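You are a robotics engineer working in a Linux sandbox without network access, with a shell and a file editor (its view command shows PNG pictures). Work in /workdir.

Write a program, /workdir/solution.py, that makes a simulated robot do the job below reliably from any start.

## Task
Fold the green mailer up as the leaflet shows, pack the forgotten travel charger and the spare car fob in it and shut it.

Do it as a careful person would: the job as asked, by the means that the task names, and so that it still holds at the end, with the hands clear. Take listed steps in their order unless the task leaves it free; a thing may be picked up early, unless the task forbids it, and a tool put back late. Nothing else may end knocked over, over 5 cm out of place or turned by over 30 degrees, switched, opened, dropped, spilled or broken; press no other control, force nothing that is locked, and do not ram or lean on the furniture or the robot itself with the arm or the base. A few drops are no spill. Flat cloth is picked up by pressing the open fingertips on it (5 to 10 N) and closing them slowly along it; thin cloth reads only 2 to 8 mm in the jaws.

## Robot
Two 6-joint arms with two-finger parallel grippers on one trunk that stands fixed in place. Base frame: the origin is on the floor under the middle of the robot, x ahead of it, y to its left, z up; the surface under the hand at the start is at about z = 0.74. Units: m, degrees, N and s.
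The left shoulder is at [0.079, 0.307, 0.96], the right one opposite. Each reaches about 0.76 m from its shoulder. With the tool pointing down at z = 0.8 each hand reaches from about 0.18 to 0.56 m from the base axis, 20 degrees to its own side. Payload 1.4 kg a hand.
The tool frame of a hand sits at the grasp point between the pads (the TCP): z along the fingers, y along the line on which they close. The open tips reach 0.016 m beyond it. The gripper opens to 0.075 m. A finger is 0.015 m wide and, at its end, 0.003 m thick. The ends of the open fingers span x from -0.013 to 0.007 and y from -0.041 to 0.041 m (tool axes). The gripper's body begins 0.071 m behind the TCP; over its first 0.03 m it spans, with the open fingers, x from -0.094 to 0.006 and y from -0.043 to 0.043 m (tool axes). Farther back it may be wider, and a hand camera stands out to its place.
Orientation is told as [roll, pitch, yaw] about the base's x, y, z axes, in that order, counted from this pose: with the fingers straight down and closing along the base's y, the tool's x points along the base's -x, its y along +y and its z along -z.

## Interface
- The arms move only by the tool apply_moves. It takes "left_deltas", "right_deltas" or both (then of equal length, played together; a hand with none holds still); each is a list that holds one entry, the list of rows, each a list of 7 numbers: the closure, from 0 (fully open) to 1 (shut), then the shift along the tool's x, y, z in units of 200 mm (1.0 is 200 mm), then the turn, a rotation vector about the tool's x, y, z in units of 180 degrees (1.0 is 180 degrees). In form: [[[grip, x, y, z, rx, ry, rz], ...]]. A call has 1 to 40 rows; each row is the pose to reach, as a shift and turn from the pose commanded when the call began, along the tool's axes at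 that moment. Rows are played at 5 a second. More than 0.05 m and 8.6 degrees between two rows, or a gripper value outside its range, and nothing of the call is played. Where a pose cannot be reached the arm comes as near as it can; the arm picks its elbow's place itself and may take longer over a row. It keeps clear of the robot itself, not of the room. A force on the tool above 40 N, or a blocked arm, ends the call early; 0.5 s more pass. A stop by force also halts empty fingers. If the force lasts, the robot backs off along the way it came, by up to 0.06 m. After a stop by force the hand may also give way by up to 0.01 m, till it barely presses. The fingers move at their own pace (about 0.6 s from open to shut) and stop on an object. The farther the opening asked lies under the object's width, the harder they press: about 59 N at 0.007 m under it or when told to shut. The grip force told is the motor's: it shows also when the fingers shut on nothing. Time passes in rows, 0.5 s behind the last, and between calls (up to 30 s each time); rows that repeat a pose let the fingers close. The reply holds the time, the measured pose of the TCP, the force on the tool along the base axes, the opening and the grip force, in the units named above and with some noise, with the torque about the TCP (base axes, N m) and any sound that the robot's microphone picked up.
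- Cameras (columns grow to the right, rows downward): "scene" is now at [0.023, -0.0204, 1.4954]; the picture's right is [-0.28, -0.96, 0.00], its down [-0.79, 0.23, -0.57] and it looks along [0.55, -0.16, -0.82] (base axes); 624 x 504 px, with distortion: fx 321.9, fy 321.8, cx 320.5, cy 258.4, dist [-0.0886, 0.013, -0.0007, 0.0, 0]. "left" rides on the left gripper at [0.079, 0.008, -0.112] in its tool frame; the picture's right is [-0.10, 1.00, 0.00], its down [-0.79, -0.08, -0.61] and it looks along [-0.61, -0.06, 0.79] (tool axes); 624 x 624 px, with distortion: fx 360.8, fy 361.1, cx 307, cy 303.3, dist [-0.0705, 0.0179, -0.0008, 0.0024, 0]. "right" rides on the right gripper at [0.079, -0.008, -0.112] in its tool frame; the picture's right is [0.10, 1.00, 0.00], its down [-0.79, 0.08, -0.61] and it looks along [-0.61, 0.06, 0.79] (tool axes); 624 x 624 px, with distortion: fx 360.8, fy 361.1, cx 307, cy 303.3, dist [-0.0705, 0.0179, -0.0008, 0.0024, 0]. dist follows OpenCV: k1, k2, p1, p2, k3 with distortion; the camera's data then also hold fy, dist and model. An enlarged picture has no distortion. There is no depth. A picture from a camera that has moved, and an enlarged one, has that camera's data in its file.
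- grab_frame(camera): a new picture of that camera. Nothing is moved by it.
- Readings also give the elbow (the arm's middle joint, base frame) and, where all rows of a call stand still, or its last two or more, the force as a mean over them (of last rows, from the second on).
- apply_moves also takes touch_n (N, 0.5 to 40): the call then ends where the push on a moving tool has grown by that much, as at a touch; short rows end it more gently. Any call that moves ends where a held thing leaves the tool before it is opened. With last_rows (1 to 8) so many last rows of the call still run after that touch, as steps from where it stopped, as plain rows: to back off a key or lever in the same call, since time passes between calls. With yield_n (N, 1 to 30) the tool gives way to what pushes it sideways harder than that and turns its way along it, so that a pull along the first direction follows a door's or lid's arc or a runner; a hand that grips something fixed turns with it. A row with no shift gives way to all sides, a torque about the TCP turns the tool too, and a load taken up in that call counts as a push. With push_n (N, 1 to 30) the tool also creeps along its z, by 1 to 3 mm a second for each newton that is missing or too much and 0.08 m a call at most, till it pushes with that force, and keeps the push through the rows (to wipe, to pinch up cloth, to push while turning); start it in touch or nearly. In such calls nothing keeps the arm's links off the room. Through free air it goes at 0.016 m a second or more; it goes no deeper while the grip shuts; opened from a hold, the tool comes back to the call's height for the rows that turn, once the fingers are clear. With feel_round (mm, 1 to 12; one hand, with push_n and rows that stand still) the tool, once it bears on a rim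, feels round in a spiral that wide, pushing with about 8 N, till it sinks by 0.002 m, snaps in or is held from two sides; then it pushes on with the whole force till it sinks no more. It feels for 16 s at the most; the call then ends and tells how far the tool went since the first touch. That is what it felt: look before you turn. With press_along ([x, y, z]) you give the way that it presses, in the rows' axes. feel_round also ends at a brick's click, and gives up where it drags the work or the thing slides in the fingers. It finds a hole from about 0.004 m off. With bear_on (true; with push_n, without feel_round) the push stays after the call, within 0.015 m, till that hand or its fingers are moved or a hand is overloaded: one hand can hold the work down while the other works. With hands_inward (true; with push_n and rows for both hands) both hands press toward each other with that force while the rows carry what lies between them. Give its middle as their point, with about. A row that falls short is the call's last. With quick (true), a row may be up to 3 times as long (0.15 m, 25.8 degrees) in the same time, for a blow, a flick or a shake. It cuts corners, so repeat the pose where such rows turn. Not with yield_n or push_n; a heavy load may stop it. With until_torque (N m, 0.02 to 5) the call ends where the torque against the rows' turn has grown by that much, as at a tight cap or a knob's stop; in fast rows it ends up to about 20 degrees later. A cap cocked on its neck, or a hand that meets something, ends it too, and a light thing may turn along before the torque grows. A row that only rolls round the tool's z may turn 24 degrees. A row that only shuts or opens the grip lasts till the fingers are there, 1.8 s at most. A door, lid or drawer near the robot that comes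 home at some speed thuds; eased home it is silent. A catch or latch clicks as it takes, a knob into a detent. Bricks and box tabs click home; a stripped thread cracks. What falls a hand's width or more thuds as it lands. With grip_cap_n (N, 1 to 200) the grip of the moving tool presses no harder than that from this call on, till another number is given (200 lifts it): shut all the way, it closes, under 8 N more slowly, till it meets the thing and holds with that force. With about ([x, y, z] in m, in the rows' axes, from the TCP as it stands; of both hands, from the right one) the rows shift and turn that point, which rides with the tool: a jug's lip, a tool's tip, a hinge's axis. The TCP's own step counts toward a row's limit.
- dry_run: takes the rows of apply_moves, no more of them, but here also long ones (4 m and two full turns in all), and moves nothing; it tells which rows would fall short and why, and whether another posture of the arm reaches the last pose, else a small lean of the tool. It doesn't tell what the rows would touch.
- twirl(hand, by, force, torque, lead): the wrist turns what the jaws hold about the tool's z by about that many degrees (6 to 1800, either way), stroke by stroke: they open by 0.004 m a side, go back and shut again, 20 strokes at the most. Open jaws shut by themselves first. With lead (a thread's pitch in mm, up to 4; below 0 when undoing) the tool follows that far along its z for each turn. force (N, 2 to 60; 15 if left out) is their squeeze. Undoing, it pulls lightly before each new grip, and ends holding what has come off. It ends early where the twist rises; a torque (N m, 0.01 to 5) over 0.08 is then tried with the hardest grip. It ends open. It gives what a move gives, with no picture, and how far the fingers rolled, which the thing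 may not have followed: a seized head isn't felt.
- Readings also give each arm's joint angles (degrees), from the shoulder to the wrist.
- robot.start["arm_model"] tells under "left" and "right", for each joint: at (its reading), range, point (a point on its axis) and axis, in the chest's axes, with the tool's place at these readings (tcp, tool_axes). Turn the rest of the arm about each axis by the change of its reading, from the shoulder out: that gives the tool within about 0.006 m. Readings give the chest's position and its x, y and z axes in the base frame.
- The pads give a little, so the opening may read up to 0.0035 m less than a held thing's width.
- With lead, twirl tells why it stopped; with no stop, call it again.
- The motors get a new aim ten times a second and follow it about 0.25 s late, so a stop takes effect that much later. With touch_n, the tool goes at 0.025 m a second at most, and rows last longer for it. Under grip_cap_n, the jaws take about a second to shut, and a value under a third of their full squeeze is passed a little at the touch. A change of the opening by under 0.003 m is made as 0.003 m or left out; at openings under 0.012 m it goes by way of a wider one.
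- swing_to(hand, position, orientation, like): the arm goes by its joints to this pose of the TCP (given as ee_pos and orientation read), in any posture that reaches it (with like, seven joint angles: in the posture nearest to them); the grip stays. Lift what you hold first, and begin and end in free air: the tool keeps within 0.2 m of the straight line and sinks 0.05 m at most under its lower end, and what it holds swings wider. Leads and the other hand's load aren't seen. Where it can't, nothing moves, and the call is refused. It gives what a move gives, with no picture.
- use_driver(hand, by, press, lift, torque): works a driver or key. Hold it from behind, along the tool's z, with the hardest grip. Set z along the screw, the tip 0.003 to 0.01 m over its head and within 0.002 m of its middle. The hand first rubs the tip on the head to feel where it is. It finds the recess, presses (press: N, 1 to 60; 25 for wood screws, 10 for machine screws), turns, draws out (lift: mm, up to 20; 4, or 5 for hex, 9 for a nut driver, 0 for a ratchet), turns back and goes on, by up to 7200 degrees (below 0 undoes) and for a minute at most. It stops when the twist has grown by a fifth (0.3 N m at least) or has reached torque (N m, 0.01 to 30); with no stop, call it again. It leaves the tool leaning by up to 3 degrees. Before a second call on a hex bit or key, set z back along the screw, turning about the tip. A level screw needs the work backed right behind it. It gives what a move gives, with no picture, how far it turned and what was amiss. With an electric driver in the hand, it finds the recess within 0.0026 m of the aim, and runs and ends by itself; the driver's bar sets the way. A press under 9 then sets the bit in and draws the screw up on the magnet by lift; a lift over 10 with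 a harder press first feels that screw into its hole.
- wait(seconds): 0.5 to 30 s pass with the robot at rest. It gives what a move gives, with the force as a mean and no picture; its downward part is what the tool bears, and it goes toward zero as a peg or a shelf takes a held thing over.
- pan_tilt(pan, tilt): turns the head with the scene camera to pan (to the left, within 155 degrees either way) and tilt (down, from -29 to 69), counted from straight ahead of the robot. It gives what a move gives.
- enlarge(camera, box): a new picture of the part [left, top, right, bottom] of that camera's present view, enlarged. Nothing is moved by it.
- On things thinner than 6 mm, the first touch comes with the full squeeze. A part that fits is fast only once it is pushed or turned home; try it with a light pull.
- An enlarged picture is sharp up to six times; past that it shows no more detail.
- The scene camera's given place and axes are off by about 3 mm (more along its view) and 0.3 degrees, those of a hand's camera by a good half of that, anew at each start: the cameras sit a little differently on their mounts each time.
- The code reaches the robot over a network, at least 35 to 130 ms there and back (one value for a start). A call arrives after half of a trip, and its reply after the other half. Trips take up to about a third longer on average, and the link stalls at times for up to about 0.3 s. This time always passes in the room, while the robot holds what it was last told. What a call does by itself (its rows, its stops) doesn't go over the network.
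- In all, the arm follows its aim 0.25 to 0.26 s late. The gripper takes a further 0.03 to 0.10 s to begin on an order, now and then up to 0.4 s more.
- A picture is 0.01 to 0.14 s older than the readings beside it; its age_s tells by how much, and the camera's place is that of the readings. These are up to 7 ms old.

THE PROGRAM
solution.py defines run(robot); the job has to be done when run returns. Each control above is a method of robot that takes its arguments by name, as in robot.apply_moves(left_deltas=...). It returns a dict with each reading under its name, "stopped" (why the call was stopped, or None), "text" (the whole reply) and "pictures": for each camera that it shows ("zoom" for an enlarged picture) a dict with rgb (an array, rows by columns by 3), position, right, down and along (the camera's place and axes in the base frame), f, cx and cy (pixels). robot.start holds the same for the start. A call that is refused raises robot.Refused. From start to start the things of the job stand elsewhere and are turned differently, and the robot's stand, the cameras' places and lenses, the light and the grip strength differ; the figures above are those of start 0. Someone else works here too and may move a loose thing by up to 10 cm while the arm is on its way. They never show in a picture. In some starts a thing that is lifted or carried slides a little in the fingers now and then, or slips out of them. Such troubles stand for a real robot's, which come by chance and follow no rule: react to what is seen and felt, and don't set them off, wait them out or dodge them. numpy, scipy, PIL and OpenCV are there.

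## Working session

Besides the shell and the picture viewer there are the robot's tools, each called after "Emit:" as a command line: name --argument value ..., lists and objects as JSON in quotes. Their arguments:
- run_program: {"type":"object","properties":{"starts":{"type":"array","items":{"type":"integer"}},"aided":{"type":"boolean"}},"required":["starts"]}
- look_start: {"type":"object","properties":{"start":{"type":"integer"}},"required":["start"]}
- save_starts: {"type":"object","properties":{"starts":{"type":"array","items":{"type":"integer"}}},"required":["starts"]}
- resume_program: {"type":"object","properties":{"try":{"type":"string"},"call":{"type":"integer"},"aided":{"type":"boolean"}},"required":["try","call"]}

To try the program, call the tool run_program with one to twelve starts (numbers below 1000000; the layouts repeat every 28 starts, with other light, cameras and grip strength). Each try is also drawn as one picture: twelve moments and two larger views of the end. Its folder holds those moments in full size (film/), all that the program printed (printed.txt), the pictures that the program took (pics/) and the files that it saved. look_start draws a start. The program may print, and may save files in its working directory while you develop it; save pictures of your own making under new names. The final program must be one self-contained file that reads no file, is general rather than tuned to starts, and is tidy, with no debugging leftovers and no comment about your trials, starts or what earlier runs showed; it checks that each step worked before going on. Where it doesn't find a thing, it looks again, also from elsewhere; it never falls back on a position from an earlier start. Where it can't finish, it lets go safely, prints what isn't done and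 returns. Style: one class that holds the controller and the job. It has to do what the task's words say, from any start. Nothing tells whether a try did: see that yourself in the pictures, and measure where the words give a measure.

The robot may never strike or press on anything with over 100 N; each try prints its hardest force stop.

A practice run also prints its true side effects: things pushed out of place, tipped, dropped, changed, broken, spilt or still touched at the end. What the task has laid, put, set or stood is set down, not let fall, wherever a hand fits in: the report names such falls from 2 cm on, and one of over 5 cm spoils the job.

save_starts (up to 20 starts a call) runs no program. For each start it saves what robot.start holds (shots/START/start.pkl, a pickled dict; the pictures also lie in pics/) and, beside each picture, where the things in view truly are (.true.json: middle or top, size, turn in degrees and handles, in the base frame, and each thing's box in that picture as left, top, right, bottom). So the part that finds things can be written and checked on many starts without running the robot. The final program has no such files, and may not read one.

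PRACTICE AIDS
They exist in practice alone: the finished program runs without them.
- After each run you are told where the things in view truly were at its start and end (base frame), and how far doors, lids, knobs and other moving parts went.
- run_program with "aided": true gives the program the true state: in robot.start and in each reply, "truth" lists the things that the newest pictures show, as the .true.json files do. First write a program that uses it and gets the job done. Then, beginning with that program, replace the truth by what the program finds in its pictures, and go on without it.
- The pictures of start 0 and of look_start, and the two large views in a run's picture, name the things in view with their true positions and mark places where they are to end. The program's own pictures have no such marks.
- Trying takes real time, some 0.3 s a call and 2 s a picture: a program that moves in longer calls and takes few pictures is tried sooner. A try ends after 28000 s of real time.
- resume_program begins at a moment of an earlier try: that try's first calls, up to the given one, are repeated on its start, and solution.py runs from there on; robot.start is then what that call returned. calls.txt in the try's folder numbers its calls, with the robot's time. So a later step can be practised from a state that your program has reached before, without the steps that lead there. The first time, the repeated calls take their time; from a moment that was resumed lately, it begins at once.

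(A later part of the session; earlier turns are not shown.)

Emit:
run_program --starts '[1008,1011,1013,1017,1023,1024,1025,1027,1029,1031,1034,1035]'

```text
start 1008: the program ran to its end; ended at 687 s after 613 calls; force stops 0; side effects: none; picture: runs/065_start1008/film.png
truly, at the start (base frame, m): green mailer middle [0.416, -0.114, 0.741], turned -106.0 degrees; forgotten travel charger middle [0.556, 0.12, 0.75], turned 128.0 degrees; green mailer inside top [0.419, -0.115, 0.743], turned -106.0 degrees; spare car fob middle [0.625, -0.394, 0.748], turned 17.0 degrees; green mailer right inner wall middle [0.36, -0.309, 0.741], turned to 0.0 degrees (shut 90.0, open 0.0); green mailer right wall top middle [0.37, -0.274, 0.741], turned to 0.0 degrees (shut 90.0, open 0.0); green mailer right outer wall middle [0.38, -0.239, 0.741], turned to -0.0 degrees (shut 90.0, open 0.0); green mailer right front ear middle [0.297, -0.203, 0.741], turned to -0.0 degrees (shut 90.0, open 0.0); green mailer left inner wall middle [0.471, 0.081, 0.741], turned to 0.0 degrees (shut 90.0, open 0.0); green mailer right back ear middle [0.469, -0.253, 0.741], turned to 0.0 degrees (shut 90.0, open 0.0)
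truly, at the end (base frame, m): green mailer middle [0.405, -0.004, 0.741], turned -95.0 degrees; forgotten travel charger middle [0.409, 0.028, 0.753], turned 175.0 degrees; green mailer right wall top middle [0.398, -0.097, 0.809], turned to 90.3 degrees (shut 90.0, open 0.0); green mailer left wall top middle [0.413, 0.089, 0.809], turned to 89.6 degrees (shut 90.0, open 0.0); green mailer left front ear middle [0.38, 0.091, 0.774], turned to 89.5 degrees (shut 90.0, open 0.0); green mailer right front ear middle [0.365, -0.094, 0.774], turned to 89.5 degrees (shut 90.0, open 0.0); green mailer right outer wall middle [0.397, -0.1, 0.775], turned to 89.6 degrees (shut 90.0, open 0.0); green mailer left outer wall middle [0.413, 0.092, 0.775], turned to 89.6 degrees (shut 90.0, open 0.0); green mailer right inner wall middle [0.398, -0.093, 0.776], turned to 89.1 degrees (shut 90.0, open 0.0)
truly, parts that move: green mailer right inner wall turns from 90 (shut) to 0 (open) degrees: 0 at the start, 0 to 104.2 on the way, 89.1 at the end; green mailer right wall top turns from 90 (shut) to 0 (open) degrees: 0 at the start, -0.1 to 98.3 on the way, 90.3 at the end; green mailer right outer wall turns from 90 (shut) to 0 (open) degrees: -0 at the start, -0 to 90.4 on the way, 89.6 at the end; green mailer right front ear turns from 90 (shut) to 0 (open) degrees: -0 at the start, -7.5 to 149.3 on the way, 89.5 at the end; green mailer left inner wall turns from 90 (shut) to 0 (open) degrees: 0 at the start, 0 to 108.4 on the way, 89.8 at the end; green mailer right back ear turns from 90 (shut) to 0 (open) degrees: 0 at the start, -9.2 to 160.9 on the way, 89.5 at the end; green mailer right lid wing turns from 90 (shut) to 0 (open) degrees: 0 at the start, -0.4 to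 163.5 on the way, 95.1 at the end; green mailer left front ear turns from 90 (shut) to 0 (open) degrees: -0 at the start, -7.5 to 144.7 on the way, 89.5 at the end
pack the charger: the charger is no longer where it was seen
The mailer is folded, packed and shut.

start 1011: the program ran to its end; ended at 184 s after 275 calls; force stops 0; side effects: none; picture: runs/065_start1011/film.png
truly, at the start (base frame, m): green mailer middle [0.445, -0.028, 0.741], turned -143.0 degrees; forgotten travel charger middle [0.351, 0.211, 0.75], turned -21.0 degrees; green mailer inside top [0.447, -0.031, 0.743], turned -143.0 degrees; spare car fob middle [0.343, -0.315, 0.748], turned -114.0 degrees; green mailer right back ear middle [0.404, -0.171, 0.741], turned to 0.0 degrees (shut 90.0, open 0.0); green mailer right inner wall middle [0.283, -0.15, 0.741], turned to 0.0 degrees (shut 90.0, open 0.0); green mailer right wall top middle [0.312, -0.128, 0.741], turned to 0.0 degrees (shut 90.0, open 0.0); green mailer right outer wall middle [0.341, -0.106, 0.741], turned to -0.0 degrees (shut 90.0, open 0.0); green mailer right lid wing middle [0.466, -0.238, 0.741], turned to 0.0 degrees (shut 90.0, open 0.0); green mailer right front ear middle [0.296, -0.027, 0.741], turned to -0.0 degrees (shut 90.0, open 0.0); green mailer back wall middle [0.5, -0.101, 0.741], turned to -0.0 degrees (shut 90.0, open 0.0); green mailer lid middle [0.553, -0.172, 0.741], turned to -0.0 degrees (shut 90.0, open 0.0); green mailer front wall middle [0.39, 0.045, 0.741], turned to 0.0 degrees (shut 90.0, open 0.0); green mailer tuck flap middle [0.605, -0.241, 0.741], turned to -0.0 degrees (shut 90.0, open 0.0); green mailer left front ear middle [0.486, 0.115, 0.741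], turned to -0.0 degrees (shut 90.0, open 0.0); green mailer left back ear middle [0.594, -0.028, 0.741], turned to 0.0 degrees (shut 90.0, open 0.0)
truly, at the end (base frame, m): green mailer middle [0.445, -0.028, 0.741], turned -143.0 degrees; forgotten travel charger middle [0.567, 0.272, 0.75], turned -3.0 degrees; green mailer inside top [0.447, -0.031, 0.743], turned -143.0 degrees; spare car fob middle [0.343, -0.315, 0.748], turned -114.0 degrees; green mailer right lid wing middle [0.466, -0.238, 0.741], turned to 0.0 degrees (shut 90.0, open 0.0); green mailer right back ear middle [0.404, -0.171, 0.741], turned to 0.0 degrees (shut 90.0, open 0.0); green mailer right inner wall middle [0.283, -0.15, 0.741], turned to 0.0 degrees (shut 90.0, open 0.0); green mailer right wall top middle [0.312, -0.128, 0.741], turned to 0.0 degrees (shut 90.0, open 0.0); green mailer right outer wall middle [0.341, -0.106, 0.741], turned to -0.0 degrees (shut 90.0, open 0.0)
truly, parts that move: green mailer right back ear turns from 90 (shut) to 0 (open) degrees: 0 at the start, 0 to 0 on the way, 0 at the end; green mailer right inner wall turns from 90 (shut) to 0 (open) degrees: 0 at the start, 0 to 0 on the way, 0 at the end; green mailer right wall top turns from 90 (shut) to 0 (open) degrees: 0 at the start, 0 to 0 on the way, 0 at the end; green mailer right outer wall turns from 90 (shut) to 0 (open) degrees: -0 at the start, -0 to -0 on the way, -0 at the end; green mailer right lid wing turns from 90 (shut) to 0 (open) degrees: 0 at the start, 0 to 0 on the way, 0 at the end; green mailer right front ear turns from 90 (shut) to 0 (open) degrees: -0 at the start, -0 to -0 on the way, -0 at the end; green mailer back wall turns from 90 (shut) to 0 (open) degrees: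 -0 at the start, -0 to -0 on the way, -0 at the end; green mailer lid turns from 90 (shut) to 0 (open) degrees: -0 at the start, -0 to -0 on the way, -0 at the end
clear the fob out of the way: the fob is not to be seen
clear the fob out of the way: the fob is not to be seen
clear the fob out of the way: the fob is not to be seen
clear the fob out of the way: the fob is not to be seen
clear the fob out of the way: the fob is not to be seen
clear the fob out of the way: the fob is not to be seen
Not done: clear the fob out of the way and all after it (it did not work in several tries).

start 1013: the program ran to its end; ended at 654 s after 585 calls; force stops 0; side effects: none; picture: runs/065_start1013/film.png
truly, at the start (base frame, m): green mailer middle [0.43, -0.08, 0.741], turned -148.0 degrees; forgotten travel charger middle [0.49, 0.214, 0.75], turned -128.0 degrees; green mailer inside top [0.432, -0.084, 0.743], turned -148.0 degrees; spare car fob middle [0.42, -0.434, 0.748], turned -151.0 degrees; green mailer right back ear middle [0.377, -0.219, 0.741], turned to 0.0 degrees (shut 90.0, open 0.0); green mailer right wall top middle [0.289, -0.169, 0.741], turned to 0.0 degrees (shut 90.0, open 0.0); green mailer right inner wall middle [0.258, -0.188, 0.741], turned to 0.0 degrees (shut 90.0, open 0.0); green mailer right outer wall middle [0.32, -0.149, 0.741], turned to -0.0 degrees (shut 90.0, open 0.0); green mailer right lid wing middle [0.432, -0.292, 0.741], turned to 0.0 degrees (shut 90.0, open 0.0); green mailer right front ear middle [0.282, -0.067, 0.741], turned to -0.0 degrees (shut 90.0, open 0.0); green mailer back wall middle [0.478, -0.158, 0.741], turned to -0.0 degrees (shut 90.0, open 0.0); green mailer lid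 middle [0.526, -0.234, 0.741], turned to -0.0 degrees (shut 90.0, open 0.0); green mailer front wall middle [0.382, -0.003, 0.741], turned to 0.0 degrees (shut 90.0, open 0.0); green mailer tuck flap middle [0.571, -0.306, 0.741], turned to -0.0 degrees (shut 90.0, open 0.0); green mailer left back ear middle [0.578, -0.094, 0.741], turned to 0.0 degrees (shut 90.0, open 0.0); green mailer left lid wing middle [0.619, -0.176, 0.741], turned to 0.0 degrees (shut 90.0, open 0.0)
truly, at the end (base frame, m): green mailer middle [0.395, -0.003, 0.741], turned -93.0 degrees; forgotten travel charger middle [0.398, 0.028, 0.753], turned 176.0 degrees; green mailer right wall top middle [0.39, -0.096, 0.809], turned to 90.0 degrees (shut 90.0, open 0.0); green mailer left wall top middle [0.401, 0.09, 0.809], turned to 89.8 degrees (shut 90.0, open 0.0); green mailer right front ear middle [0.358, -0.094, 0.774], turned to 89.5 degrees (shut 90.0, open 0.0); green mailer right outer wall middle [0.39, -0.1, 0.775], turned to 89.6 degrees (shut 90.0, open 0.0); green mailer left front ear middle [0.369, 0.092, 0.774], turned to 89.5 degrees (shut 90.0, open 0.0); green mailer left outer wall middle [0.401, 0.093, 0.775], turned to 89.6 degrees (shut 90.0, open 0.0); green mailer right inner wall middle [0.39, -0.092, 0.776], turned to 89.4 degrees (shut 90.0, open 0.0)
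truly, parts that move: green mailer right back ear turns from 90 (shut) to 0 (open) degrees: 0 at the start, -8.5 to 161 on the way, 89.5 at the end; green mailer right wall top turns from 90 (shut) to 0 (open) degrees: 0 at the start, 0 to 98.1 on the way, 90 at the end; green mailer right inner wall turns from 90 (shut) to 0 (open) degrees: 0 at the start, 0 to 108.6 on the way, 89.4 at the end; green mailer right outer wall turns from 90 (shut) to 0 (open) degrees: -0 at the start, -0 to 90.4 on the way, 89.6 at the end; green mailer right lid wing turns from 90 (shut) to 0 (open) degrees: 0 at the start, -0.6 to 162.6 on the way, 94.7 at the end; green mailer right front ear turns from 90 (shut) to 0 (open) degrees: -0 at the start, -9.2 to 152.3 on the way, 89.5 at the end; green mailer back wall turns from 90 (shut) to 0 (open) degrees: -0 at the start, -0 to 139.2 on the way, 91.1 at the end; green mailer lid turns from 90 (shut) to 0 (open) degrees: -0 at the start, -1.9 to 91.3 on the way, 91.2 at the end
The mailer is folded, packed and shut.

start 1017: the program ran to its end; ended at 679 s after 587 calls; force stops 0; side effects: none; picture: runs/065_start1017/film.png
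truly, at the start (base frame, m): green mailer middle [0.447, 0.078, 0.741], turned -161.0 degrees; forgotten travel charger middle [0.361, 0.289, 0.75], turned -93.0 degrees; green mailer inside top [0.448, 0.074, 0.743], turned -161.0 degrees; spare car fob middle [0.422, -0.286, 0.748], turned -141.0 degrees; green mailer front wall middle [0.418, 0.164, 0.741], turned to 0.0 degrees (shut 90.0, open 0.0); green mailer right front ear middle [0.306, 0.124, 0.741], turned to -0.0 degrees (shut 90.0, open 0.0); green mailer right lid wing middle [0.402, -0.129, 0.741], turned to 0.0 degrees (shut 90.0, open 0.0); green mailer right back ear middle [0.364, -0.045, 0.741], turned to 0.0 degrees (shut 90.0, open 0.0); green mailer right inner wall middle [0.255, 0.012, 0.741], turned to -0.0 degrees (shut 90.0, open 0.0); green mailer right wall top middle [0.289, 0.024, 0.741], turned to -0.0 degrees (shut 90.0, open 0.0); green mailer right outer wall middle [0.324, 0.036, 0.741], turned to -0.0 degrees (shut 90.0, open 0.0); green mailer left front ear middle [0.53, 0.201, 0.741], turned to -0.0 degrees (shut 90.0, open 0.0); green mailer lid middle [0.506, -0.093, 0.741], turned to -0.0 degrees (shut 90.0, open 0.0); green mailer back wall middle [0.477, -0.008, 0.741], turned to -0.0 degrees (shut 90.0, open 0.0); green mailer tuck flap middle [0.534, -0.174, 0.741], turned to -0.0 degrees (shut 90.0, open 0.0); green mailer left outer wall middle [0.57, 0.12, 0.741], turned to -0.0 degrees (shut 90.0, open 0.0)
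truly, at the end (base frame, m): green mailer middle [0.401, -0.005, 0.741], turned -97.0 degrees; forgotten travel charger middle [0.399, 0.031, 0.753], turned -7.0 degrees; green mailer right wall top middle [0.39, -0.097, 0.809], turned to 90.3 degrees (shut 90.0, open 0.0); green mailer right outer wall middle [0.39, -0.1, 0.775], turned to 89.6 degrees (shut 90.0, open 0.0); green mailer right front ear middle [0.358, -0.093, 0.774], turned to 89.5 degrees (shut 90.0, open 0.0); green mailer left wall top middle [0.412, 0.088, 0.809], turned to 89.6 degrees (shut 90.0, open 0.0); green mailer left front ear middle [0.379, 0.092, 0.774], turned to 89.5 degrees (shut 90.0, open 0.0); green mailer right inner wall middle [0.391, -0.093, 0.776], turned to 89.1 degrees (shut 90.0, open 0.0)
truly, parts that move: green mailer front wall turns from 90 (shut) to 0 (open) degrees: 0 at the start, 0 to 138.1 on the way, 89.2 at the end; green mailer right front ear turns from 90 (shut) to 0 (open) degrees: -0 at the start, -6.4 to 146.1 on the way, 89.5 at the end; green mailer right lid wing turns from 90 (shut) to 0 (open) degrees: 0 at the start, 0 to 165.6 on the way, 95.2 at the end; green mailer right back ear turns from 90 (shut) to 0 (open) degrees: 0 at the start, -8.8 to 162.9 on the way, 89.5 at the end; green mailer right inner wall turns from 90 (shut) to 0 (open) degrees: -0 at the start, -0 to 102.5 on the way, 89.1 at the end; green mailer right wall top turns from 90 (shut) to 0 (open) degrees: -0 at the start, -0 to 98.3 on the way, 90.3 at the end; green mailer right outer wall turns from 90 (shut) to 0 (open) degrees: -0 at the start, -0.1 to 90.4 on the way, 89.6 at the end; green mailer left front ear turns from 90 (shut) to 0 (open) degrees: -0 at the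 start, -6.4 to 144.1 on the way, 89.5 at the end
The mailer is folded, packed and shut.

start 1023: the program ran to its end; ended at 658 s after 593 calls; force stops 0; side effects: none; picture: runs/065_start1023/film.png
truly, at the start (base frame, m): green mailer middle [0.517, -0.187, 0.741], turned 80.0 degrees; forgotten travel charger middle [0.419, 0.148, 0.75], turned -178.0 degrees; green mailer inside top [0.513, -0.186, 0.743], turned 80.0 degrees; spare car fob middle [0.56, -0.54, 0.748], turned 75.0 degrees; green mailer left inner wall middle [0.481, -0.387, 0.741], turned to 0.0 degrees (shut 90.0, open 0.0); green mailer left lid wing middle [0.32, -0.263, 0.741], turned to 0.0 degrees (shut 90.0, open 0.0); green mailer left wall top middle [0.487, -0.351, 0.741], turned to 0.0 degrees (shut 90.0, open 0.0); green mailer left back ear middle [0.408, -0.287, 0.741], turned to 0.0 degrees (shut 90.0, open 0.0); green mailer left outer wall middle [0.494, -0.315, 0.741], turned to -0.0 degrees (shut 90.0, open 0.0)
truly, at the end (base frame, m): green mailer middle [0.391, -0.006, 0.741], turned -94.0 degrees; forgotten travel charger middle [0.394, 0.024, 0.753], turned 177.0 degrees; green mailer right wall top middle [0.385, -0.099, 0.809], turned to 89.6 degrees (shut 90.0, open 0.0); green mailer left wall top middle [0.398, 0.087, 0.809], turned to 90.2 degrees (shut 90.0, open 0.0); green mailer right outer wall middle [0.385, -0.102, 0.775], turned to 89.6 degrees (shut 90.0, open 0.0); green mailer right front ear middle [0.353, -0.096, 0.774], turned to 89.5 degrees (shut 90.0, open 0.0); green mailer left front ear middle [0.365, 0.09, 0.774], turned to 89.5 degrees (shut 90.0, open 0.0); green mailer right inner wall middle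 [0.385, -0.095, 0.776], turned to 89.8 degrees (shut 90.0, open 0.0); green mailer left outer wall middle [0.398, 0.091, 0.775], turned to 89.6 degrees (shut 90.0, open 0.0); green mailer right lid wing middle [0.387, -0.089, 0.781], turned to 93.8 degrees (shut 90.0, open 0.0)
truly, parts that move: green mailer left inner wall turns from 90 (shut) to 0 (open) degrees: 0 at the start, 0 to 109.7 on the way, 89.2 at the end; green mailer left lid wing turns from 90 (shut) to 0 (open) degrees: 0 at the start, 0 to 164.6 on the way, 93.9 at the end; green mailer left wall top turns from 90 (shut) to 0 (open) degrees: 0 at the start, 0 to 98.4 on the way, 90.2 at the end; green mailer left back ear turns from 90 (shut) to 0 (open) degrees: 0 at the start, -9.4 to 163.7 on the way, 89.5 at the end; green mailer left outer wall turns from 90 (shut) to 0 (open) degrees: -0 at the start, -0 to 90.4 on the way, 89.6 at the end; green mailer lid turns from 90 (shut) to 0 (open) degrees: -0 at the start, -1.4 to 91.3 on the way, 91.3 at the end; green mailer left front ear turns from 90 (shut) to 0 (open) degrees: -0 at the start, -9.4 to 148.3 on the way, 89.5 at the end; green mailer back wall turns from 90 (shut) to 0 (open) degrees: -0 at the start, -0.1 to 139.6 on the way, 91.1 at the end
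The mailer is folded, packed and shut.

start 1024: the program ran to its end; ended at 704 s after 643 calls; force stops 0; side effects: none; picture: runs/065_start1024/film.png
truly, at the start (base frame, m): green mailer middle [0.386, -0.129, 0.741], turned -84.0 degrees; forgotten travel charger middle [0.536, 0.246, 0.75], turned 26.0 degrees; green mailer inside top [0.39, -0.128, 0.743], turned -84.0 degrees; spare car fob middle [0.486, -0.43, 0.748], turned -79.0 degrees; green mailer right inner wall middle [0.407, -0.331, 0.741], turned to 0.0 degrees (shut 90.0, open 0.0); green mailer right front ear middle [0.309, -0.256, 0.741], turned to -0.0 degrees (shut 90.0, open 0.0); green mailer right wall top middle [0.404, -0.295, 0.741], turned to 0.0 degrees (shut 90.0, open 0.0); green mailer left inner wall middle [0.365, 0.073, 0.741], turned to 0.0 degrees (shut 90.0, open 0.0); green mailer right outer wall middle [0.4, -0.258, 0.741], turned to -0.0 degrees (shut 90.0, open 0.0); green mailer left wall top middle [0.368, 0.037, 0.741], turned to 0.0 degrees (shut 90.0, open 0.0)
truly, at the end (base frame, m): green mailer middle [0.416, -0.004, 0.741], turned -91.0 degrees; forgotten travel charger middle [0.42, 0.027, 0.753], turned -2.0 degrees; green mailer right wall top middle [0.414, -0.098, 0.809], turned to 89.4 degrees (shut 90.0, open 0.0); green mailer right front ear middle [0.382, -0.097, 0.774], turned to 89.5 degrees (shut 90.0, open 0.0); green mailer right outer wall middle [0.414, -0.101, 0.775], turned to 89.6 degrees (shut 90.0, open 0.0); green mailer left wall top middle [0.418, 0.089, 0.809], turned to 90.2 degrees (shut 90.0, open 0.0); green mailer left front ear middle [0.386, 0.089, 0.774], turned to 89.5 degrees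 (shut 90.0, open 0.0); green mailer right inner wall middle [0.414, -0.094, 0.776], turned to 90.0 degrees (shut 90.0, open 0.0)
truly, parts that move: green mailer right inner wall turns from 90 (shut) to 0 (open) degrees: 0 at the start, 0 to 117.2 on the way, 90 at the end; green mailer right front ear turns from 90 (shut) to 0 (open) degrees: -0 at the start, -6.5 to 140.7 on the way, 89.5 at the end; green mailer right wall top turns from 90 (shut) to 0 (open) degrees: 0 at the start, -0.1 to 91.5 on the way, 89.4 at the end; green mailer left inner wall turns from 90 (shut) to 0 (open) degrees: 0 at the start, 0 to 105.6 on the way, 89.2 at the end; green mailer right outer wall turns from 90 (shut) to 0 (open) degrees: -0 at the start, -0 to 92 on the way, 89.6 at the end; green mailer left wall top turns from 90 (shut) to 0 (open) degrees: 0 at the start, -0.1 to 98.2 on the way, 90.2 at the end; green mailer right back ear turns from 90 (shut) to 0 (open) degrees: 0 at the start, -8.5 to 168.4 on the way, 89.5 at the end; green mailer front wall turns from 90 (shut) to 0 (open) degrees: 0 at the start, 0 to 138.2 on the way, 89.2 at the end
clear the charger out of the way: the charger is no longer where it was seen
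The mailer is folded, packed and shut.

start 1025: the program ran to its end; ended at 707 s after 615 calls; force stops 0; side effects: none; picture: runs/065_start1025/film.png
truly, at the start (base frame, m): green mailer middle [0.456, -0.157, 0.741], turned -103.0 degrees; forgotten travel charger middle [0.638, 0.025, 0.75], turned 28.0 degrees; green mailer inside top [0.46, -0.158, 0.743], turned -103.0 degrees; spare car fob middle [0.55, -0.478, 0.748], turned 73.0 degrees; green mailer right inner wall middle [0.409, -0.354, 0.741], turned to 0.0 degrees (shut 90.0, open 0.0); green mailer right wall top middle [0.418, -0.319, 0.741], turned to 0.0 degrees (shut 90.0, open 0.0); green mailer right front ear middle [0.341, -0.251, 0.741], turned to -0.0 degrees (shut 90.0, open 0.0); green mailer right outer wall middle [0.426, -0.283, 0.741], turned to -0.0 degrees (shut 90.0, open 0.0); green mailer left inner wall middle [0.503, 0.041, 0.741], turned to 0.0 degrees (shut 90.0, open 0.0)
truly, at the end (base frame, m): green mailer middle [0.386, -0.005, 0.741], turned -98.0 degrees; forgotten travel charger middle [0.392, 0.026, 0.753], turned -8.0 degrees; green mailer right wall top middle [0.373, -0.097, 0.809], turned to 90.2 degrees (shut 90.0, open 0.0); green mailer left wall top middle [0.398, 0.088, 0.809], turned to 89.0 degrees (shut 90.0, open 0.0); green mailer left front ear middle [0.366, 0.092, 0.774], turned to 89.5 degrees (shut 90.0, open 0.0); green mailer right outer wall middle [0.372, -0.1, 0.775], turned to 89.6 degrees (shut 90.0, open 0.0); green mailer left outer wall middle [0.399, 0.091, 0.775], turned to 89.6 degrees (shut 90.0, open 0.0); green mailer right front ear middle [0.341, -0.092, 0.774], turned to 89.5 degrees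 (shut 90.0, open 0.0); green mailer right inner wall middle [0.373, -0.093, 0.776], turned to 89.2 degrees (shut 90.0, open 0.0); green mailer left inner wall middle [0.398, 0.084, 0.776], turned to 90.4 degrees (shut 90.0, open 0.0); green mailer right lid wing middle [0.375, -0.087, 0.781], turned to 95.0 degrees (shut 90.0, open 0.0)
truly, parts that move: green mailer right inner wall turns from 90 (shut) to 0 (open) degrees: 0 at the start, 0 to 108.7 on the way, 89.2 at the end; green mailer right wall top turns from 90 (shut) to 0 (open) degrees: 0 at the start, -0.1 to 98.9 on the way, 90.2 at the end; green mailer right front ear turns from 90 (shut) to 0 (open) degrees: -0 at the start, -8.3 to 149.9 on the way, 89.5 at the end; green mailer right outer wall turns from 90 (shut) to 0 (open) degrees: -0 at the start, -0.7 to 90.4 on the way, 89.6 at the end; green mailer left inner wall turns from 90 (shut) to 0 (open) degrees: 0 at the start, 0 to 110.9 on the way, 90.4 at the end; green mailer right back ear turns from 90 (shut) to 0 (open) degrees: 0 at the start, -8 to 160.9 on the way, 89.5 at the end; green mailer front wall turns from 90 (shut) to 0 (open) degrees: 0 at the start, 0 to 139 on the way, 89.2 at the end; green mailer right lid wing turns from 90 (shut) to 0 (open) degrees: 0 at the start, -0.4 to 163.2 on the way, 95 at the end
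pack the charger: the charger is no longer where it was seen
The mailer is folded, packed and shut.

start 1027: the program ran to its end; ended at 636 s after 587 calls; force stops 0; side effects: none; picture: runs/065_start1027/film.png
truly, at the start (base frame, m): green mailer middle [0.415, 0.056, 0.741], turned -68.0 degrees; forgotten travel charger middle [0.576, 0.324, 0.75], turned -160.0 degrees; green mailer inside top [0.419, 0.057, 0.743], turned -68.0 degrees; spare car fob middle [0.543, -0.279, 0.748], turned -150.0 degrees; green mailer left inner wall middle [0.339, 0.244, 0.741], turned to 0.0 degrees (shut 90.0, open 0.0); green mailer left wall top middle [0.352, 0.21, 0.741], turned to 0.0 degrees (shut 90.0, open 0.0); green mailer left outer wall middle [0.366, 0.176, 0.741], turned to -0.0 degrees (shut 90.0, open 0.0); green mailer right inner wall middle [0.491, -0.133, 0.741], turned to 0.0 degrees (shut 90.0, open 0.0)
truly, at the end (base frame, m): green mailer middle [0.402, 0.006, 0.741], turned -93.0 degrees; forgotten travel charger middle [0.405, 0.043, 0.753], turned 177.0 degrees; green mailer left wall top middle [0.407, 0.099, 0.809], turned to 90.2 degrees (shut 90.0, open 0.0); green mailer right wall top middle [0.398, -0.087, 0.809], turned to 89.2 degrees (shut 90.0, open 0.0); green mailer left front ear middle [0.374, 0.101, 0.774], turned to 89.5 degrees (shut 90.0, open 0.0); green mailer right front ear middle [0.366, -0.086, 0.774], turned to 89.5 degrees (shut 90.0, open 0.0); green mailer left outer wall middle [0.407, 0.102, 0.775], turned to 89.6 degrees (shut 90.0, open 0.0); green mailer right outer wall middle [0.398, -0.09, 0.775], turned to 89.6 degrees (shut 90.0, open 0.0)
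truly, parts that move: green mailer left inner wall turns from 90 (shut) to 0 (open) degrees: 0 at the start, 0 to 104.9 on the way, 89.2 at the end; green mailer left wall top turns from 90 (shut) to 0 (open) degrees: 0 at the start, -0.1 to 98.5 on the way, 90.2 at the end; green mailer left outer wall turns from 90 (shut) to 0 (open) degrees: -0 at the start, -0 to 90.4 on the way, 89.6 at the end; green mailer right inner wall turns from 90 (shut) to 0 (open) degrees: 0 at the start, 0 to 110.5 on the way, 90.1 at the end; green mailer left back ear turns from 90 (shut) to 0 (open) degrees: 0 at the start, -6.6 to 154 on the way, 89.5 at the end; green mailer left front ear turns from 90 (shut) to 0 (open) degrees: -0 at the start, -9.3 to 148.5 on the way, 89.5 at the end; green mailer left lid wing turns from 90 (shut) to 0 (open) degrees: 0 at the start, 0 to 161.3 on the way, 93.9 at the end; green mailer right front ear turns from 90 (shut) to 0 (open) degrees: -0 at the start, -9.3 to 148.4 on the way, 89.5 at the end
The mailer is folded, packed and shut.

start 1029: the program ran to its end; ended at 694 s after 638 calls; force stops 0; side effects: none; picture: runs/065_start1029/film.png
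truly, at the start (base frame, m): green mailer middle [0.38, -0.139, 0.741], turned -124.0 degrees; forgotten travel charger middle [0.421, 0.26, 0.75], turned 148.0 degrees; green mailer inside top [0.383, -0.141, 0.743], turned -124.0 degrees; spare car fob middle [0.568, -0.428, 0.748], turned 42.0 degrees; green mailer left front ear middle [0.372, 0.009, 0.741], turned to -0.0 degrees (shut 90.0, open 0.0); green mailer front wall middle [0.305, -0.088, 0.741], turned to 0.0 degrees (shut 90.0, open 0.0); green mailer left outer wall middle [0.453, -0.032, 0.741], turned to -0.0 degrees (shut 90.0, open 0.0); green mailer left wall top middle [0.474, -0.001, 0.741], turned to 0.0 degrees (shut 90.0, open 0.0); green mailer left inner wall middle [0.494, 0.029, 0.741], turned to 0.0 degrees (shut 90.0, open 0.0); green mailer right front ear middle [0.239, -0.187, 0.741], turned to -0.0 degrees (shut 90.0, open 0.0); green mailer right inner wall middle [0.266, -0.307, 0.741], turned to 0.0 degrees (shut 90.0, open 0.0); green mailer left back ear middle [0.521, -0.091, 0.741], turned to 0.0 degrees (shut 90.0, open 0.0); green mailer right outer wall middle [0.307, -0.247, 0.741], turned to -0.0 degrees (shut 90.0, open 0.0); green mailer back wall middle [0.455, -0.19, 0.741], turned to -0.0 degrees (shut 90.0, open 0.0); green mailer right wall top middle [0.286, -0.277, 0.741], turned to 0.0 degrees (shut 90.0, open 0.0); green mailer right back ear middle [0.388, -0.288, 0.741], turned to 0.0 degrees (shut 90.0, open 0.0)
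truly, at the end (base frame, m): green mailer middle [0.388, -0.01, 0.741], turned -98.0 degrees; forgotten travel charger middle [0.395, 0.02, 0.753], turned 172.0 degrees; green mailer right wall top middle [0.375, -0.102, 0.809], turned to 90.1 degrees (shut 90.0, open 0.0); green mailer right outer wall middle [0.374, -0.106, 0.775], turned to 89.6 degrees (shut 90.0, open 0.0); green mailer right front ear middle [0.343, -0.098, 0.774], turned to 89.5 degrees (shut 90.0, open 0.0); green mailer right inner wall middle [0.375, -0.099, 0.776], turned to 89.3 degrees (shut 90.0, open 0.0); green mailer left wall top middle [0.402, 0.082, 0.809], turned to 89.2 degrees (shut 90.0, open 0.0); green mailer right lid wing middle [0.377, -0.093, 0.781], turned to 93.8 degrees (shut 90.0, open 0.0); green mailer left front ear middle [0.37, 0.087, 0.774], turned to 89.5 degrees (shut 90.0, open 0.0)
truly, parts that move: green mailer left front ear turns from 90 (shut) to 0 (open) degrees: -0 at the start, -8 to 146.4 on the way, 89.5 at the end; green mailer front wall turns from 90 (shut) to 0 (open) degrees: 0 at the start, 0 to 138.9 on the way, 89.2 at the end; green mailer left outer wall turns from 90 (shut) to 0 (open) degrees: -0 at the start, -0 to 90.9 on the way, 89.6 at the end; green mailer left wall top turns from 90 (shut) to 0 (open) degrees: 0 at the start, 0 to 90.7 on the way, 89.2 at the end; green mailer left inner wall turns from 90 (shut) to 0 (open) degrees: 0 at the start, 0 to 111.3 on the way, 90.2 at the end; green mailer right front ear turns from 90 (shut) to 0 (open) degrees: -0 at the start, -8 to 149.6 on the way, 89.5 at the end; green mailer right inner wall turns from 90 (shut) to 0 (open) degrees: 0 at the start, 0 to 111 on the way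, 89.3 at the end; green mailer left back ear turns from 90 (shut) to 0 (open) degrees: 0 at the start, -9.1 to 164.5 on the way, 89.5 at the end
The mailer is folded, packed and shut.

start 1031: the program ran to its end; ended at 688 s after 596 calls; force stops 0; side effects: none; picture: runs/065_start1031/film.png
truly, at the start (base frame, m): green mailer middle [0.44, -0.071, 0.741], turned -104.0 degrees; forgotten travel charger middle [0.546, 0.236, 0.75], turned -45.0 degrees; green mailer inside top [0.444, -0.072, 0.743], turned -104.0 degrees; spare car fob middle [0.506, -0.339, 0.748], turned -145.0 degrees; green mailer right inner wall middle [0.39, -0.268, 0.741], turned to 0.0 degrees (shut 90.0, open 0.0); green mailer right wall top middle [0.399, -0.233, 0.741], turned to 0.0 degrees (shut 90.0, open 0.0); green mailer right front ear middle [0.324, -0.163, 0.741], turned to -0.0 degrees (shut 90.0, open 0.0); green mailer right outer wall middle [0.408, -0.197, 0.741], turned to -0.0 degrees (shut 90.0, open 0.0); green mailer left inner wall middle [0.491, 0.126, 0.741], turned to 0.0 degrees (shut 90.0, open 0.0)
truly, at the end (base frame, m): green mailer middle [0.409, -0.011, 0.741], turned -96.0 degrees; forgotten travel charger middle [0.412, 0.02, 0.753], turned -6.0 degrees; green mailer right wall top middle [0.4, -0.104, 0.808], turned to 90.5 degrees (shut 90.0, open 0.0); green mailer right front ear middle [0.368, -0.101, 0.774], turned to 89.5 degrees (shut 90.0, open 0.0); green mailer right outer wall middle [0.399, -0.107, 0.775], turned to 89.6 degrees (shut 90.0, open 0.0); green mailer right inner wall middle [0.4, -0.1, 0.775], turned to 88.8 degrees (shut 90.0, open 0.0); green mailer right lid wing middle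 [0.402, -0.094, 0.781], turned to 95.0 degrees (shut 90.0, open 0.0)
truly, parts that move: green mailer right inner wall turns from 90 (shut) to 0 (open) degrees: 0 at the start, -0.1 to 102.9 on the way, 88.8 at the end; green mailer right wall top turns from 90 (shut) to 0 (open) degrees: 0 at the start, -0.1 to 98.3 on the way, 90.5 at the end; green mailer right front ear turns from 90 (shut) to 0 (open) degrees: -0 at the start, -8.8 to 151 on the way, 89.5 at the end; green mailer right outer wall turns from 90 (shut) to 0 (open) degrees: -0 at the start, -0 to 90.4 on the way, 89.6 at the end; green mailer left inner wall turns from 90 (shut) to 0 (open) degrees: 0 at the start, 0 to 112.5 on the way, 90.4 at the end; green mailer right back ear turns from 90 (shut) to 0 (open) degrees: 0 at the start, -7.8 to 161.8 on the way, 89.5 at the end; green mailer left front ear turns from 90 (shut) to 0 (open) degrees: -0 at the start, -8.8 to 142.4 on the way, 89.5 at the end; green mailer left outer wall turns from 90 (shut) to 0 (open) degrees: -0 at the start, -0 to 91.3 on the way, 89.6 at the end
The mailer is folded, packed and shut.

start 1034: the program ran to its end; ended at 670 s after 552 calls; force stops 0; side effects: none; picture: runs/065_start1034/film.png
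truly, at the start (base frame, m): green mailer middle [0.391, 0.058, 0.741], turned -167.0 degrees; forgotten travel charger middle [0.384, 0.519, 0.75], turned 21.0 degrees; green mailer inside top [0.392, 0.054, 0.743], turned -167.0 degrees; spare car fob middle [0.504, -0.335, 0.748], turned 76.0 degrees; green mailer tuck flap middle [0.449, -0.202, 0.741], turned to -0.0 degrees (shut 90.0, open 0.0); green mailer right lid wing middle [0.323, -0.143, 0.741], turned to 0.0 degrees (shut 90.0, open 0.0); green mailer lid middle [0.43, -0.119, 0.741], turned to -0.0 degrees (shut 90.0, open 0.0); green mailer front wall middle [0.371, 0.146, 0.741], turned to 0.0 degrees (shut 90.0, open 0.0); green mailer right front ear middle [0.256, 0.119, 0.741], turned to -0.0 degrees (shut 90.0, open 0.0)
truly, at the end (base frame, m): green mailer middle [0.385, -0.003, 0.741], turned -97.0 degrees; forgotten travel charger middle [0.388, 0.031, 0.753], turned -7.0 degrees; green mailer right wall top middle [0.374, -0.095, 0.809], turned to 89.9 degrees (shut 90.0, open 0.0); green mailer left wall top middle [0.396, 0.09, 0.809], turned to 89.5 degrees (shut 90.0, open 0.0); green mailer right outer wall middle [0.374, -0.099, 0.775], turned to 89.6 degrees (shut 90.0, open 0.0); green mailer right front ear middle [0.342, -0.092, 0.774], turned to 89.5 degrees (shut 90.0, open 0.0); green mailer left front ear middle [0.364, 0.093, 0.774], turned to 89.5 degrees (shut 90.0, open 0.0); green mailer right inner wall middle [0.375, -0.092, 0.776], turned to 89.5 degrees (shut 90.0, open 0.0); green mailer left outer wall middle [0.396, 0.093, 0.775], turned to 89.6 degrees (shut 90.0, open 0.0); green mailer right lid wing middle [0.377, -0.085, 0.781], turned to 94.8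 degrees (shut 90.0, open 0.0)
truly, parts that move: green mailer tuck flap turns from 90 (shut) to 0 (open) degrees: -0 at the start, -0 to 118.4 on the way, 88.3 at the end; green mailer right lid wing turns from 90 (shut) to 0 (open) degrees: 0 at the start, 0 to 162.5 on the way, 94.8 at the end; green mailer lid turns from 90 (shut) to 0 (open) degrees: -0 at the start, -2.6 to 91.3 on the way, 91.3 at the end; green mailer front wall turns from 90 (shut) to 0 (open) degrees: 0 at the start, 0 to 138 on the way, 89.3 at the end; green mailer right front ear turns from 90 (shut) to 0 (open) degrees: -0 at the start, -6.2 to 147.9 on the way, 89.5 at the end; green mailer left front ear turns from 90 (shut) to 0 (open) degrees: -0 at the start, -6.2 to 146.9 on the way, 89.5 at the end; green mailer back wall turns from 90 (shut) to 0 (open) degrees: -0 at the start, -0.1 to 138.8 on the way, 91.1 at the end; green mailer right back ear turns from 90 (shut) to 0 (open) degrees: 0 at the start, -7.9 to 160.8 on the way, 89.5 at the end
The mailer is folded, packed and shut.

start 1035: the program ran to its end; ended at 665 s after 557 calls; force stops 0; side effects: none; picture: runs/065_start1035/film.png
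truly, at the start (base frame, m): green mailer middle [0.369, -0.017, 0.741], turned -59.0 degrees; forgotten travel charger middle [0.37, 0.347, 0.75], turned 166.0 degrees; green mailer inside top [0.373, -0.015, 0.743], turned -59.0 degrees; spare car fob middle [0.57, -0.353, 0.748], turned -112.0 degrees; green mailer left outer wall middle [0.303, 0.095, 0.741], turned to -0.0 degrees (shut 90.0, open 0.0); green mailer left wall top middle [0.284, 0.126, 0.741], turned to 0.0 degrees (shut 90.0, open 0.0); green mailer left inner wall middle [0.265, 0.157, 0.741], turned to 0.0 degrees (shut 90.0, open 0.0); green mailer left back ear middle [0.385, 0.131, 0.741], turned to 0.0 degrees (shut 90.0, open 0.0); green mailer left front ear middle [0.232, 0.039, 0.741], turned to -0.0 degrees (shut 90.0, open 0.0); green mailer back wall middle [0.448, 0.03, 0.741], turned to -0.0 degrees (shut 90.0, open 0.0); green mailer left lid wing middle [0.468, 0.17, 0.741], turned to 0.0 degrees (shut 90.0, open 0.0); green mailer front wall middle [0.292, -0.064, 0.741], turned to 0.0 degrees (shut 90.0, open 0.0); green mailer lid middle [0.524, 0.076, 0.741], turned to -0.0 degrees (shut 90.0, open 0.0); green mailer right back ear middle [0.507, -0.072, 0.741], turned to 0.0 degrees (shut 90.0, open 0.0); green mailer right outer wall middle [0.436, -0.128, 0.741], turned to -0.0 degrees (shut 90.0, open 0.0); green mailer tuck flap middle [0.598, 0.12, 0.741], turned to -0.0 degrees (shut 90.0, open 0.0)
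truly, at the end (base frame, m): green mailer middle [0.391, 0.0, 0.741], turned -94.0 degrees; forgotten travel charger middle [0.394, 0.035, 0.753], turned 176.0 degrees; green mailer left wall top middle [0.398, 0.093, 0.809], turned to 90.0 degrees (shut 90.0, open 0.0); green mailer right wall top middle [0.384, -0.093, 0.809], turned to 90.2 degrees (shut 90.0, open 0.0); green mailer left front ear middle [0.366, 0.095, 0.774], turned to 89.5 degrees (shut 90.0, open 0.0); green mailer left outer wall middle [0.398, 0.096, 0.775], turned to 89.6 degrees (shut 90.0, open 0.0); green mailer right outer wall middle [0.384, -0.096, 0.775], turned to 89.6 degrees (shut 90.0, open 0.0); green mailer right front ear middle [0.352, -0.09, 0.774], turned to 89.5 degrees (shut 90.0, open 0.0)
truly, parts that move: green mailer left outer wall turns from 90 (shut) to 0 (open) degrees: -0 at the start, -0 to 90.4 on the way, 89.6 at the end; green mailer left wall top turns from 90 (shut) to 0 (open) degrees: 0 at the start, -0.1 to 98.7 on the way, 90 at the end; green mailer left inner wall turns from 90 (shut) to 0 (open) degrees: 0 at the start, 0 to 104.8 on the way, 89.4 at the end; green mailer left back ear turns from 90 (shut) to 0 (open) degrees: 0 at the start, -7.3 to 153.6 on the way, 89.5 at the end; green mailer left front ear turns from 90 (shut) to 0 (open) degrees: -0 at the start, -12.7 to 149.9 on the way, 89.5 at the end; green mailer back wall turns from 90 (shut) to 0 (open) degrees: -0 at the start, -0 to 138.5 on the way, 91.1 at the end; green mailer left lid wing turns from 90 (shut) to 0 (open) degrees: 0 at the start, 0 to 160.3 on the way, 93.2 at the end; green mailer front wall turns from 90 (shut) to 0 (open) degrees: 0 at the start, 0 to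 141.2 on the way, 89.3 at the end
The mailer is folded, packed and shut.
```

```bash
cd /workdir; cp solution.py tmp/fallback_065.py; ls runs/065_start1011/pics | sed -n '1,200p' | grep png | tr '\n' ' ' | cut -c1-1500; cmp job.py solution.py && echo same
```

```text
000_left.png 000_right.png 000_scene.png 004_scene.png 005_scene.png 006_zoom.png 009_left.png 010_right.png 014_left.png 015_right.png 019_left.png 020_right.png 024_left.png 025_right.png 029_left.png 030_right.png 033_zoom.png 034_zoom.png 037_scene.png 038_zoom.png 045_left.png 048_left.png 065_scene.png 066_zoom.png 068_zoom.png 071_scene.png 072_zoom.png 073_zoom.png 077_scene.png 078_zoom.png 083_scene.png 084_zoom.png 089_scene.png 090_zoom.png 103_zoom.png 106_scene.png 107_zoom.png 108_zoom.png 112_scene.png 113_zoom.png 118_scene.png 119_zoom.png 124_scene.png 125_zoom.png 138_zoom.png 141_scene.png 142_zoom.png 143_zoom.png 147_scene.png 148_zoom.png 153_scene.png 154_zoom.png 159_scene.png 160_zoom.png 173_zoom.png 176_scene.png 177_zoom.png 178_zoom.png 182_scene.png 183_zoom.png 188_scene.png 189_zoom.png 194_scene.png 195_zoom.png 208_zoom.png 211_scene.png 212_zoom.png 213_zoom.png 217_scene.png 218_zoom.png 223_scene.png 224_zoom.png 229_scene.png 230_zoom.png 243_zoom.png 246_scene.png 247_zoom.png 248_zoom.png 252_scene.png 253_zoom.png 258_scene.png 259_zoom.png 264_scene.png 265_zoom.png 277_zoom.png 
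same
```

View /workdir/runs/065_start1025/film.png

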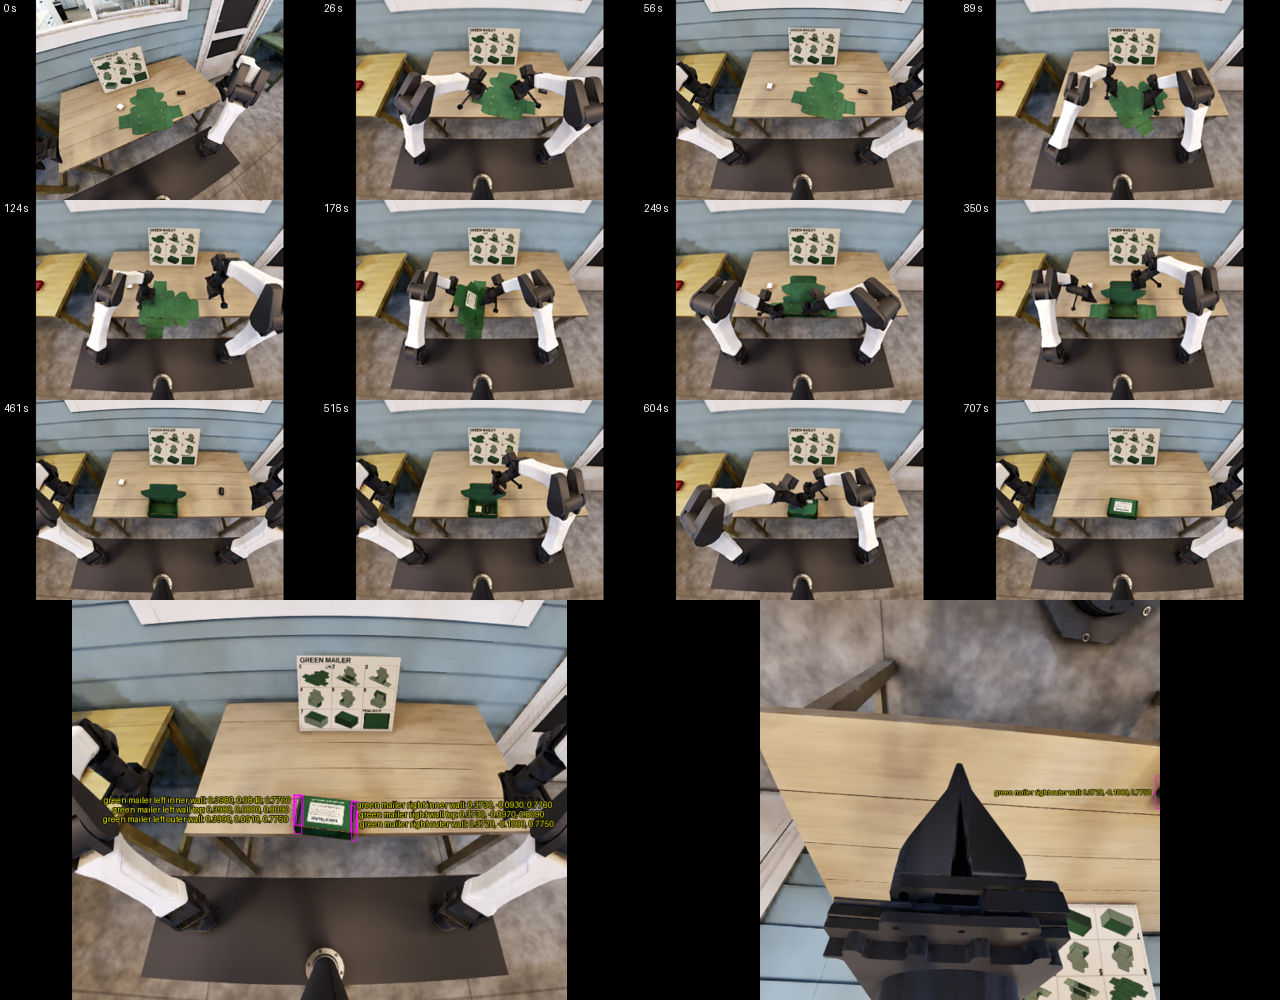

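```bash
cd /workdir; cat runs/065_start1011/printed.txt; ls runs/065_start1011/pics | head -150 | tail -90 | grep png | tr '\n' ' '; cat src/c_eyes* | sed -n 1,400p | grep -n "def " 
```

```text
clear the fob out of the way: the fob is not to be seen
clear the fob out of the way: the fob is not to be seen
clear the fob out of the way: the fob is not to be seen
clear the fob out of the way: the fob is not to be seen
clear the fob out of the way: the fob is not to be seen
clear the fob out of the way: the fob is not to be seen
Not done: clear the fob out of the way and all after it (it did not work in several tries).
083_scene.png 084_zoom.png 089_scene.png 090_zoom.png 103_zoom.png 106_scene.png 107_zoom.png 108_zoom.png 112_scene.png 113_zoom.png 118_scene.png 119_zoom.png 124_scene.png 125_zoom.png 138_zoom.png 141_scene.png 142_zoom.png 143_zoom.png 147_scene.png 148_zoom.png 153_scene.png 154_zoom.png 159_scene.png 160_zoom.png 173_zoom.png 176_scene.png 177_zoom.png 178_zoom.png 182_scene.png 183_zoom.png 188_scene.png 189_zoom.png 194_scene.png 195_zoom.png 208_zoom.png 211_scene.png 212_zoom.png 213_zoom.png 217_scene.png 218_zoom.png 223_scene.png 224_zoom.png 229_scene.png 230_zoom.png 243_zoom.png 3:    def take_view(self, camera, picture):
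29:    def grab(self, camera="scene"):
32:    def enlarge(self, points, view=None):
43:    def project(view, points):
56:    def sample(image, pixels, outside=0.0):
57:        def read(plane):
65:    def adjusted(view, state):
75:    def edge_marks():
93:    def panel_frames(state):
103:    def outlines(self, state):
107:    def telling_marks(self, state, eye):
133:    def mark_pixels(self, view, state, chosen, points):
140:    def silhouette(self, view, state):
148:    def label_pixels(self, view, state):
156:    def likeness(self, view, state, with_edges):
170:    def scan(self, view, state, ranges):
180:    def find_edges(self, view, state, reach):
200:    def refine(self, view, state, spread):
210:            def misses(trial):
227:    def table_map(self, view, image, height):
231:    def find_blank(self, view):
246:    def read_table(self, view):
264:    def item_pixels(view, name):
274:    def item_candidates(self, view, name):
293:    def fit_item(self, view, name, frame, turn=90):
301:        def cover(points, pose):
306:        def match(pose):
```

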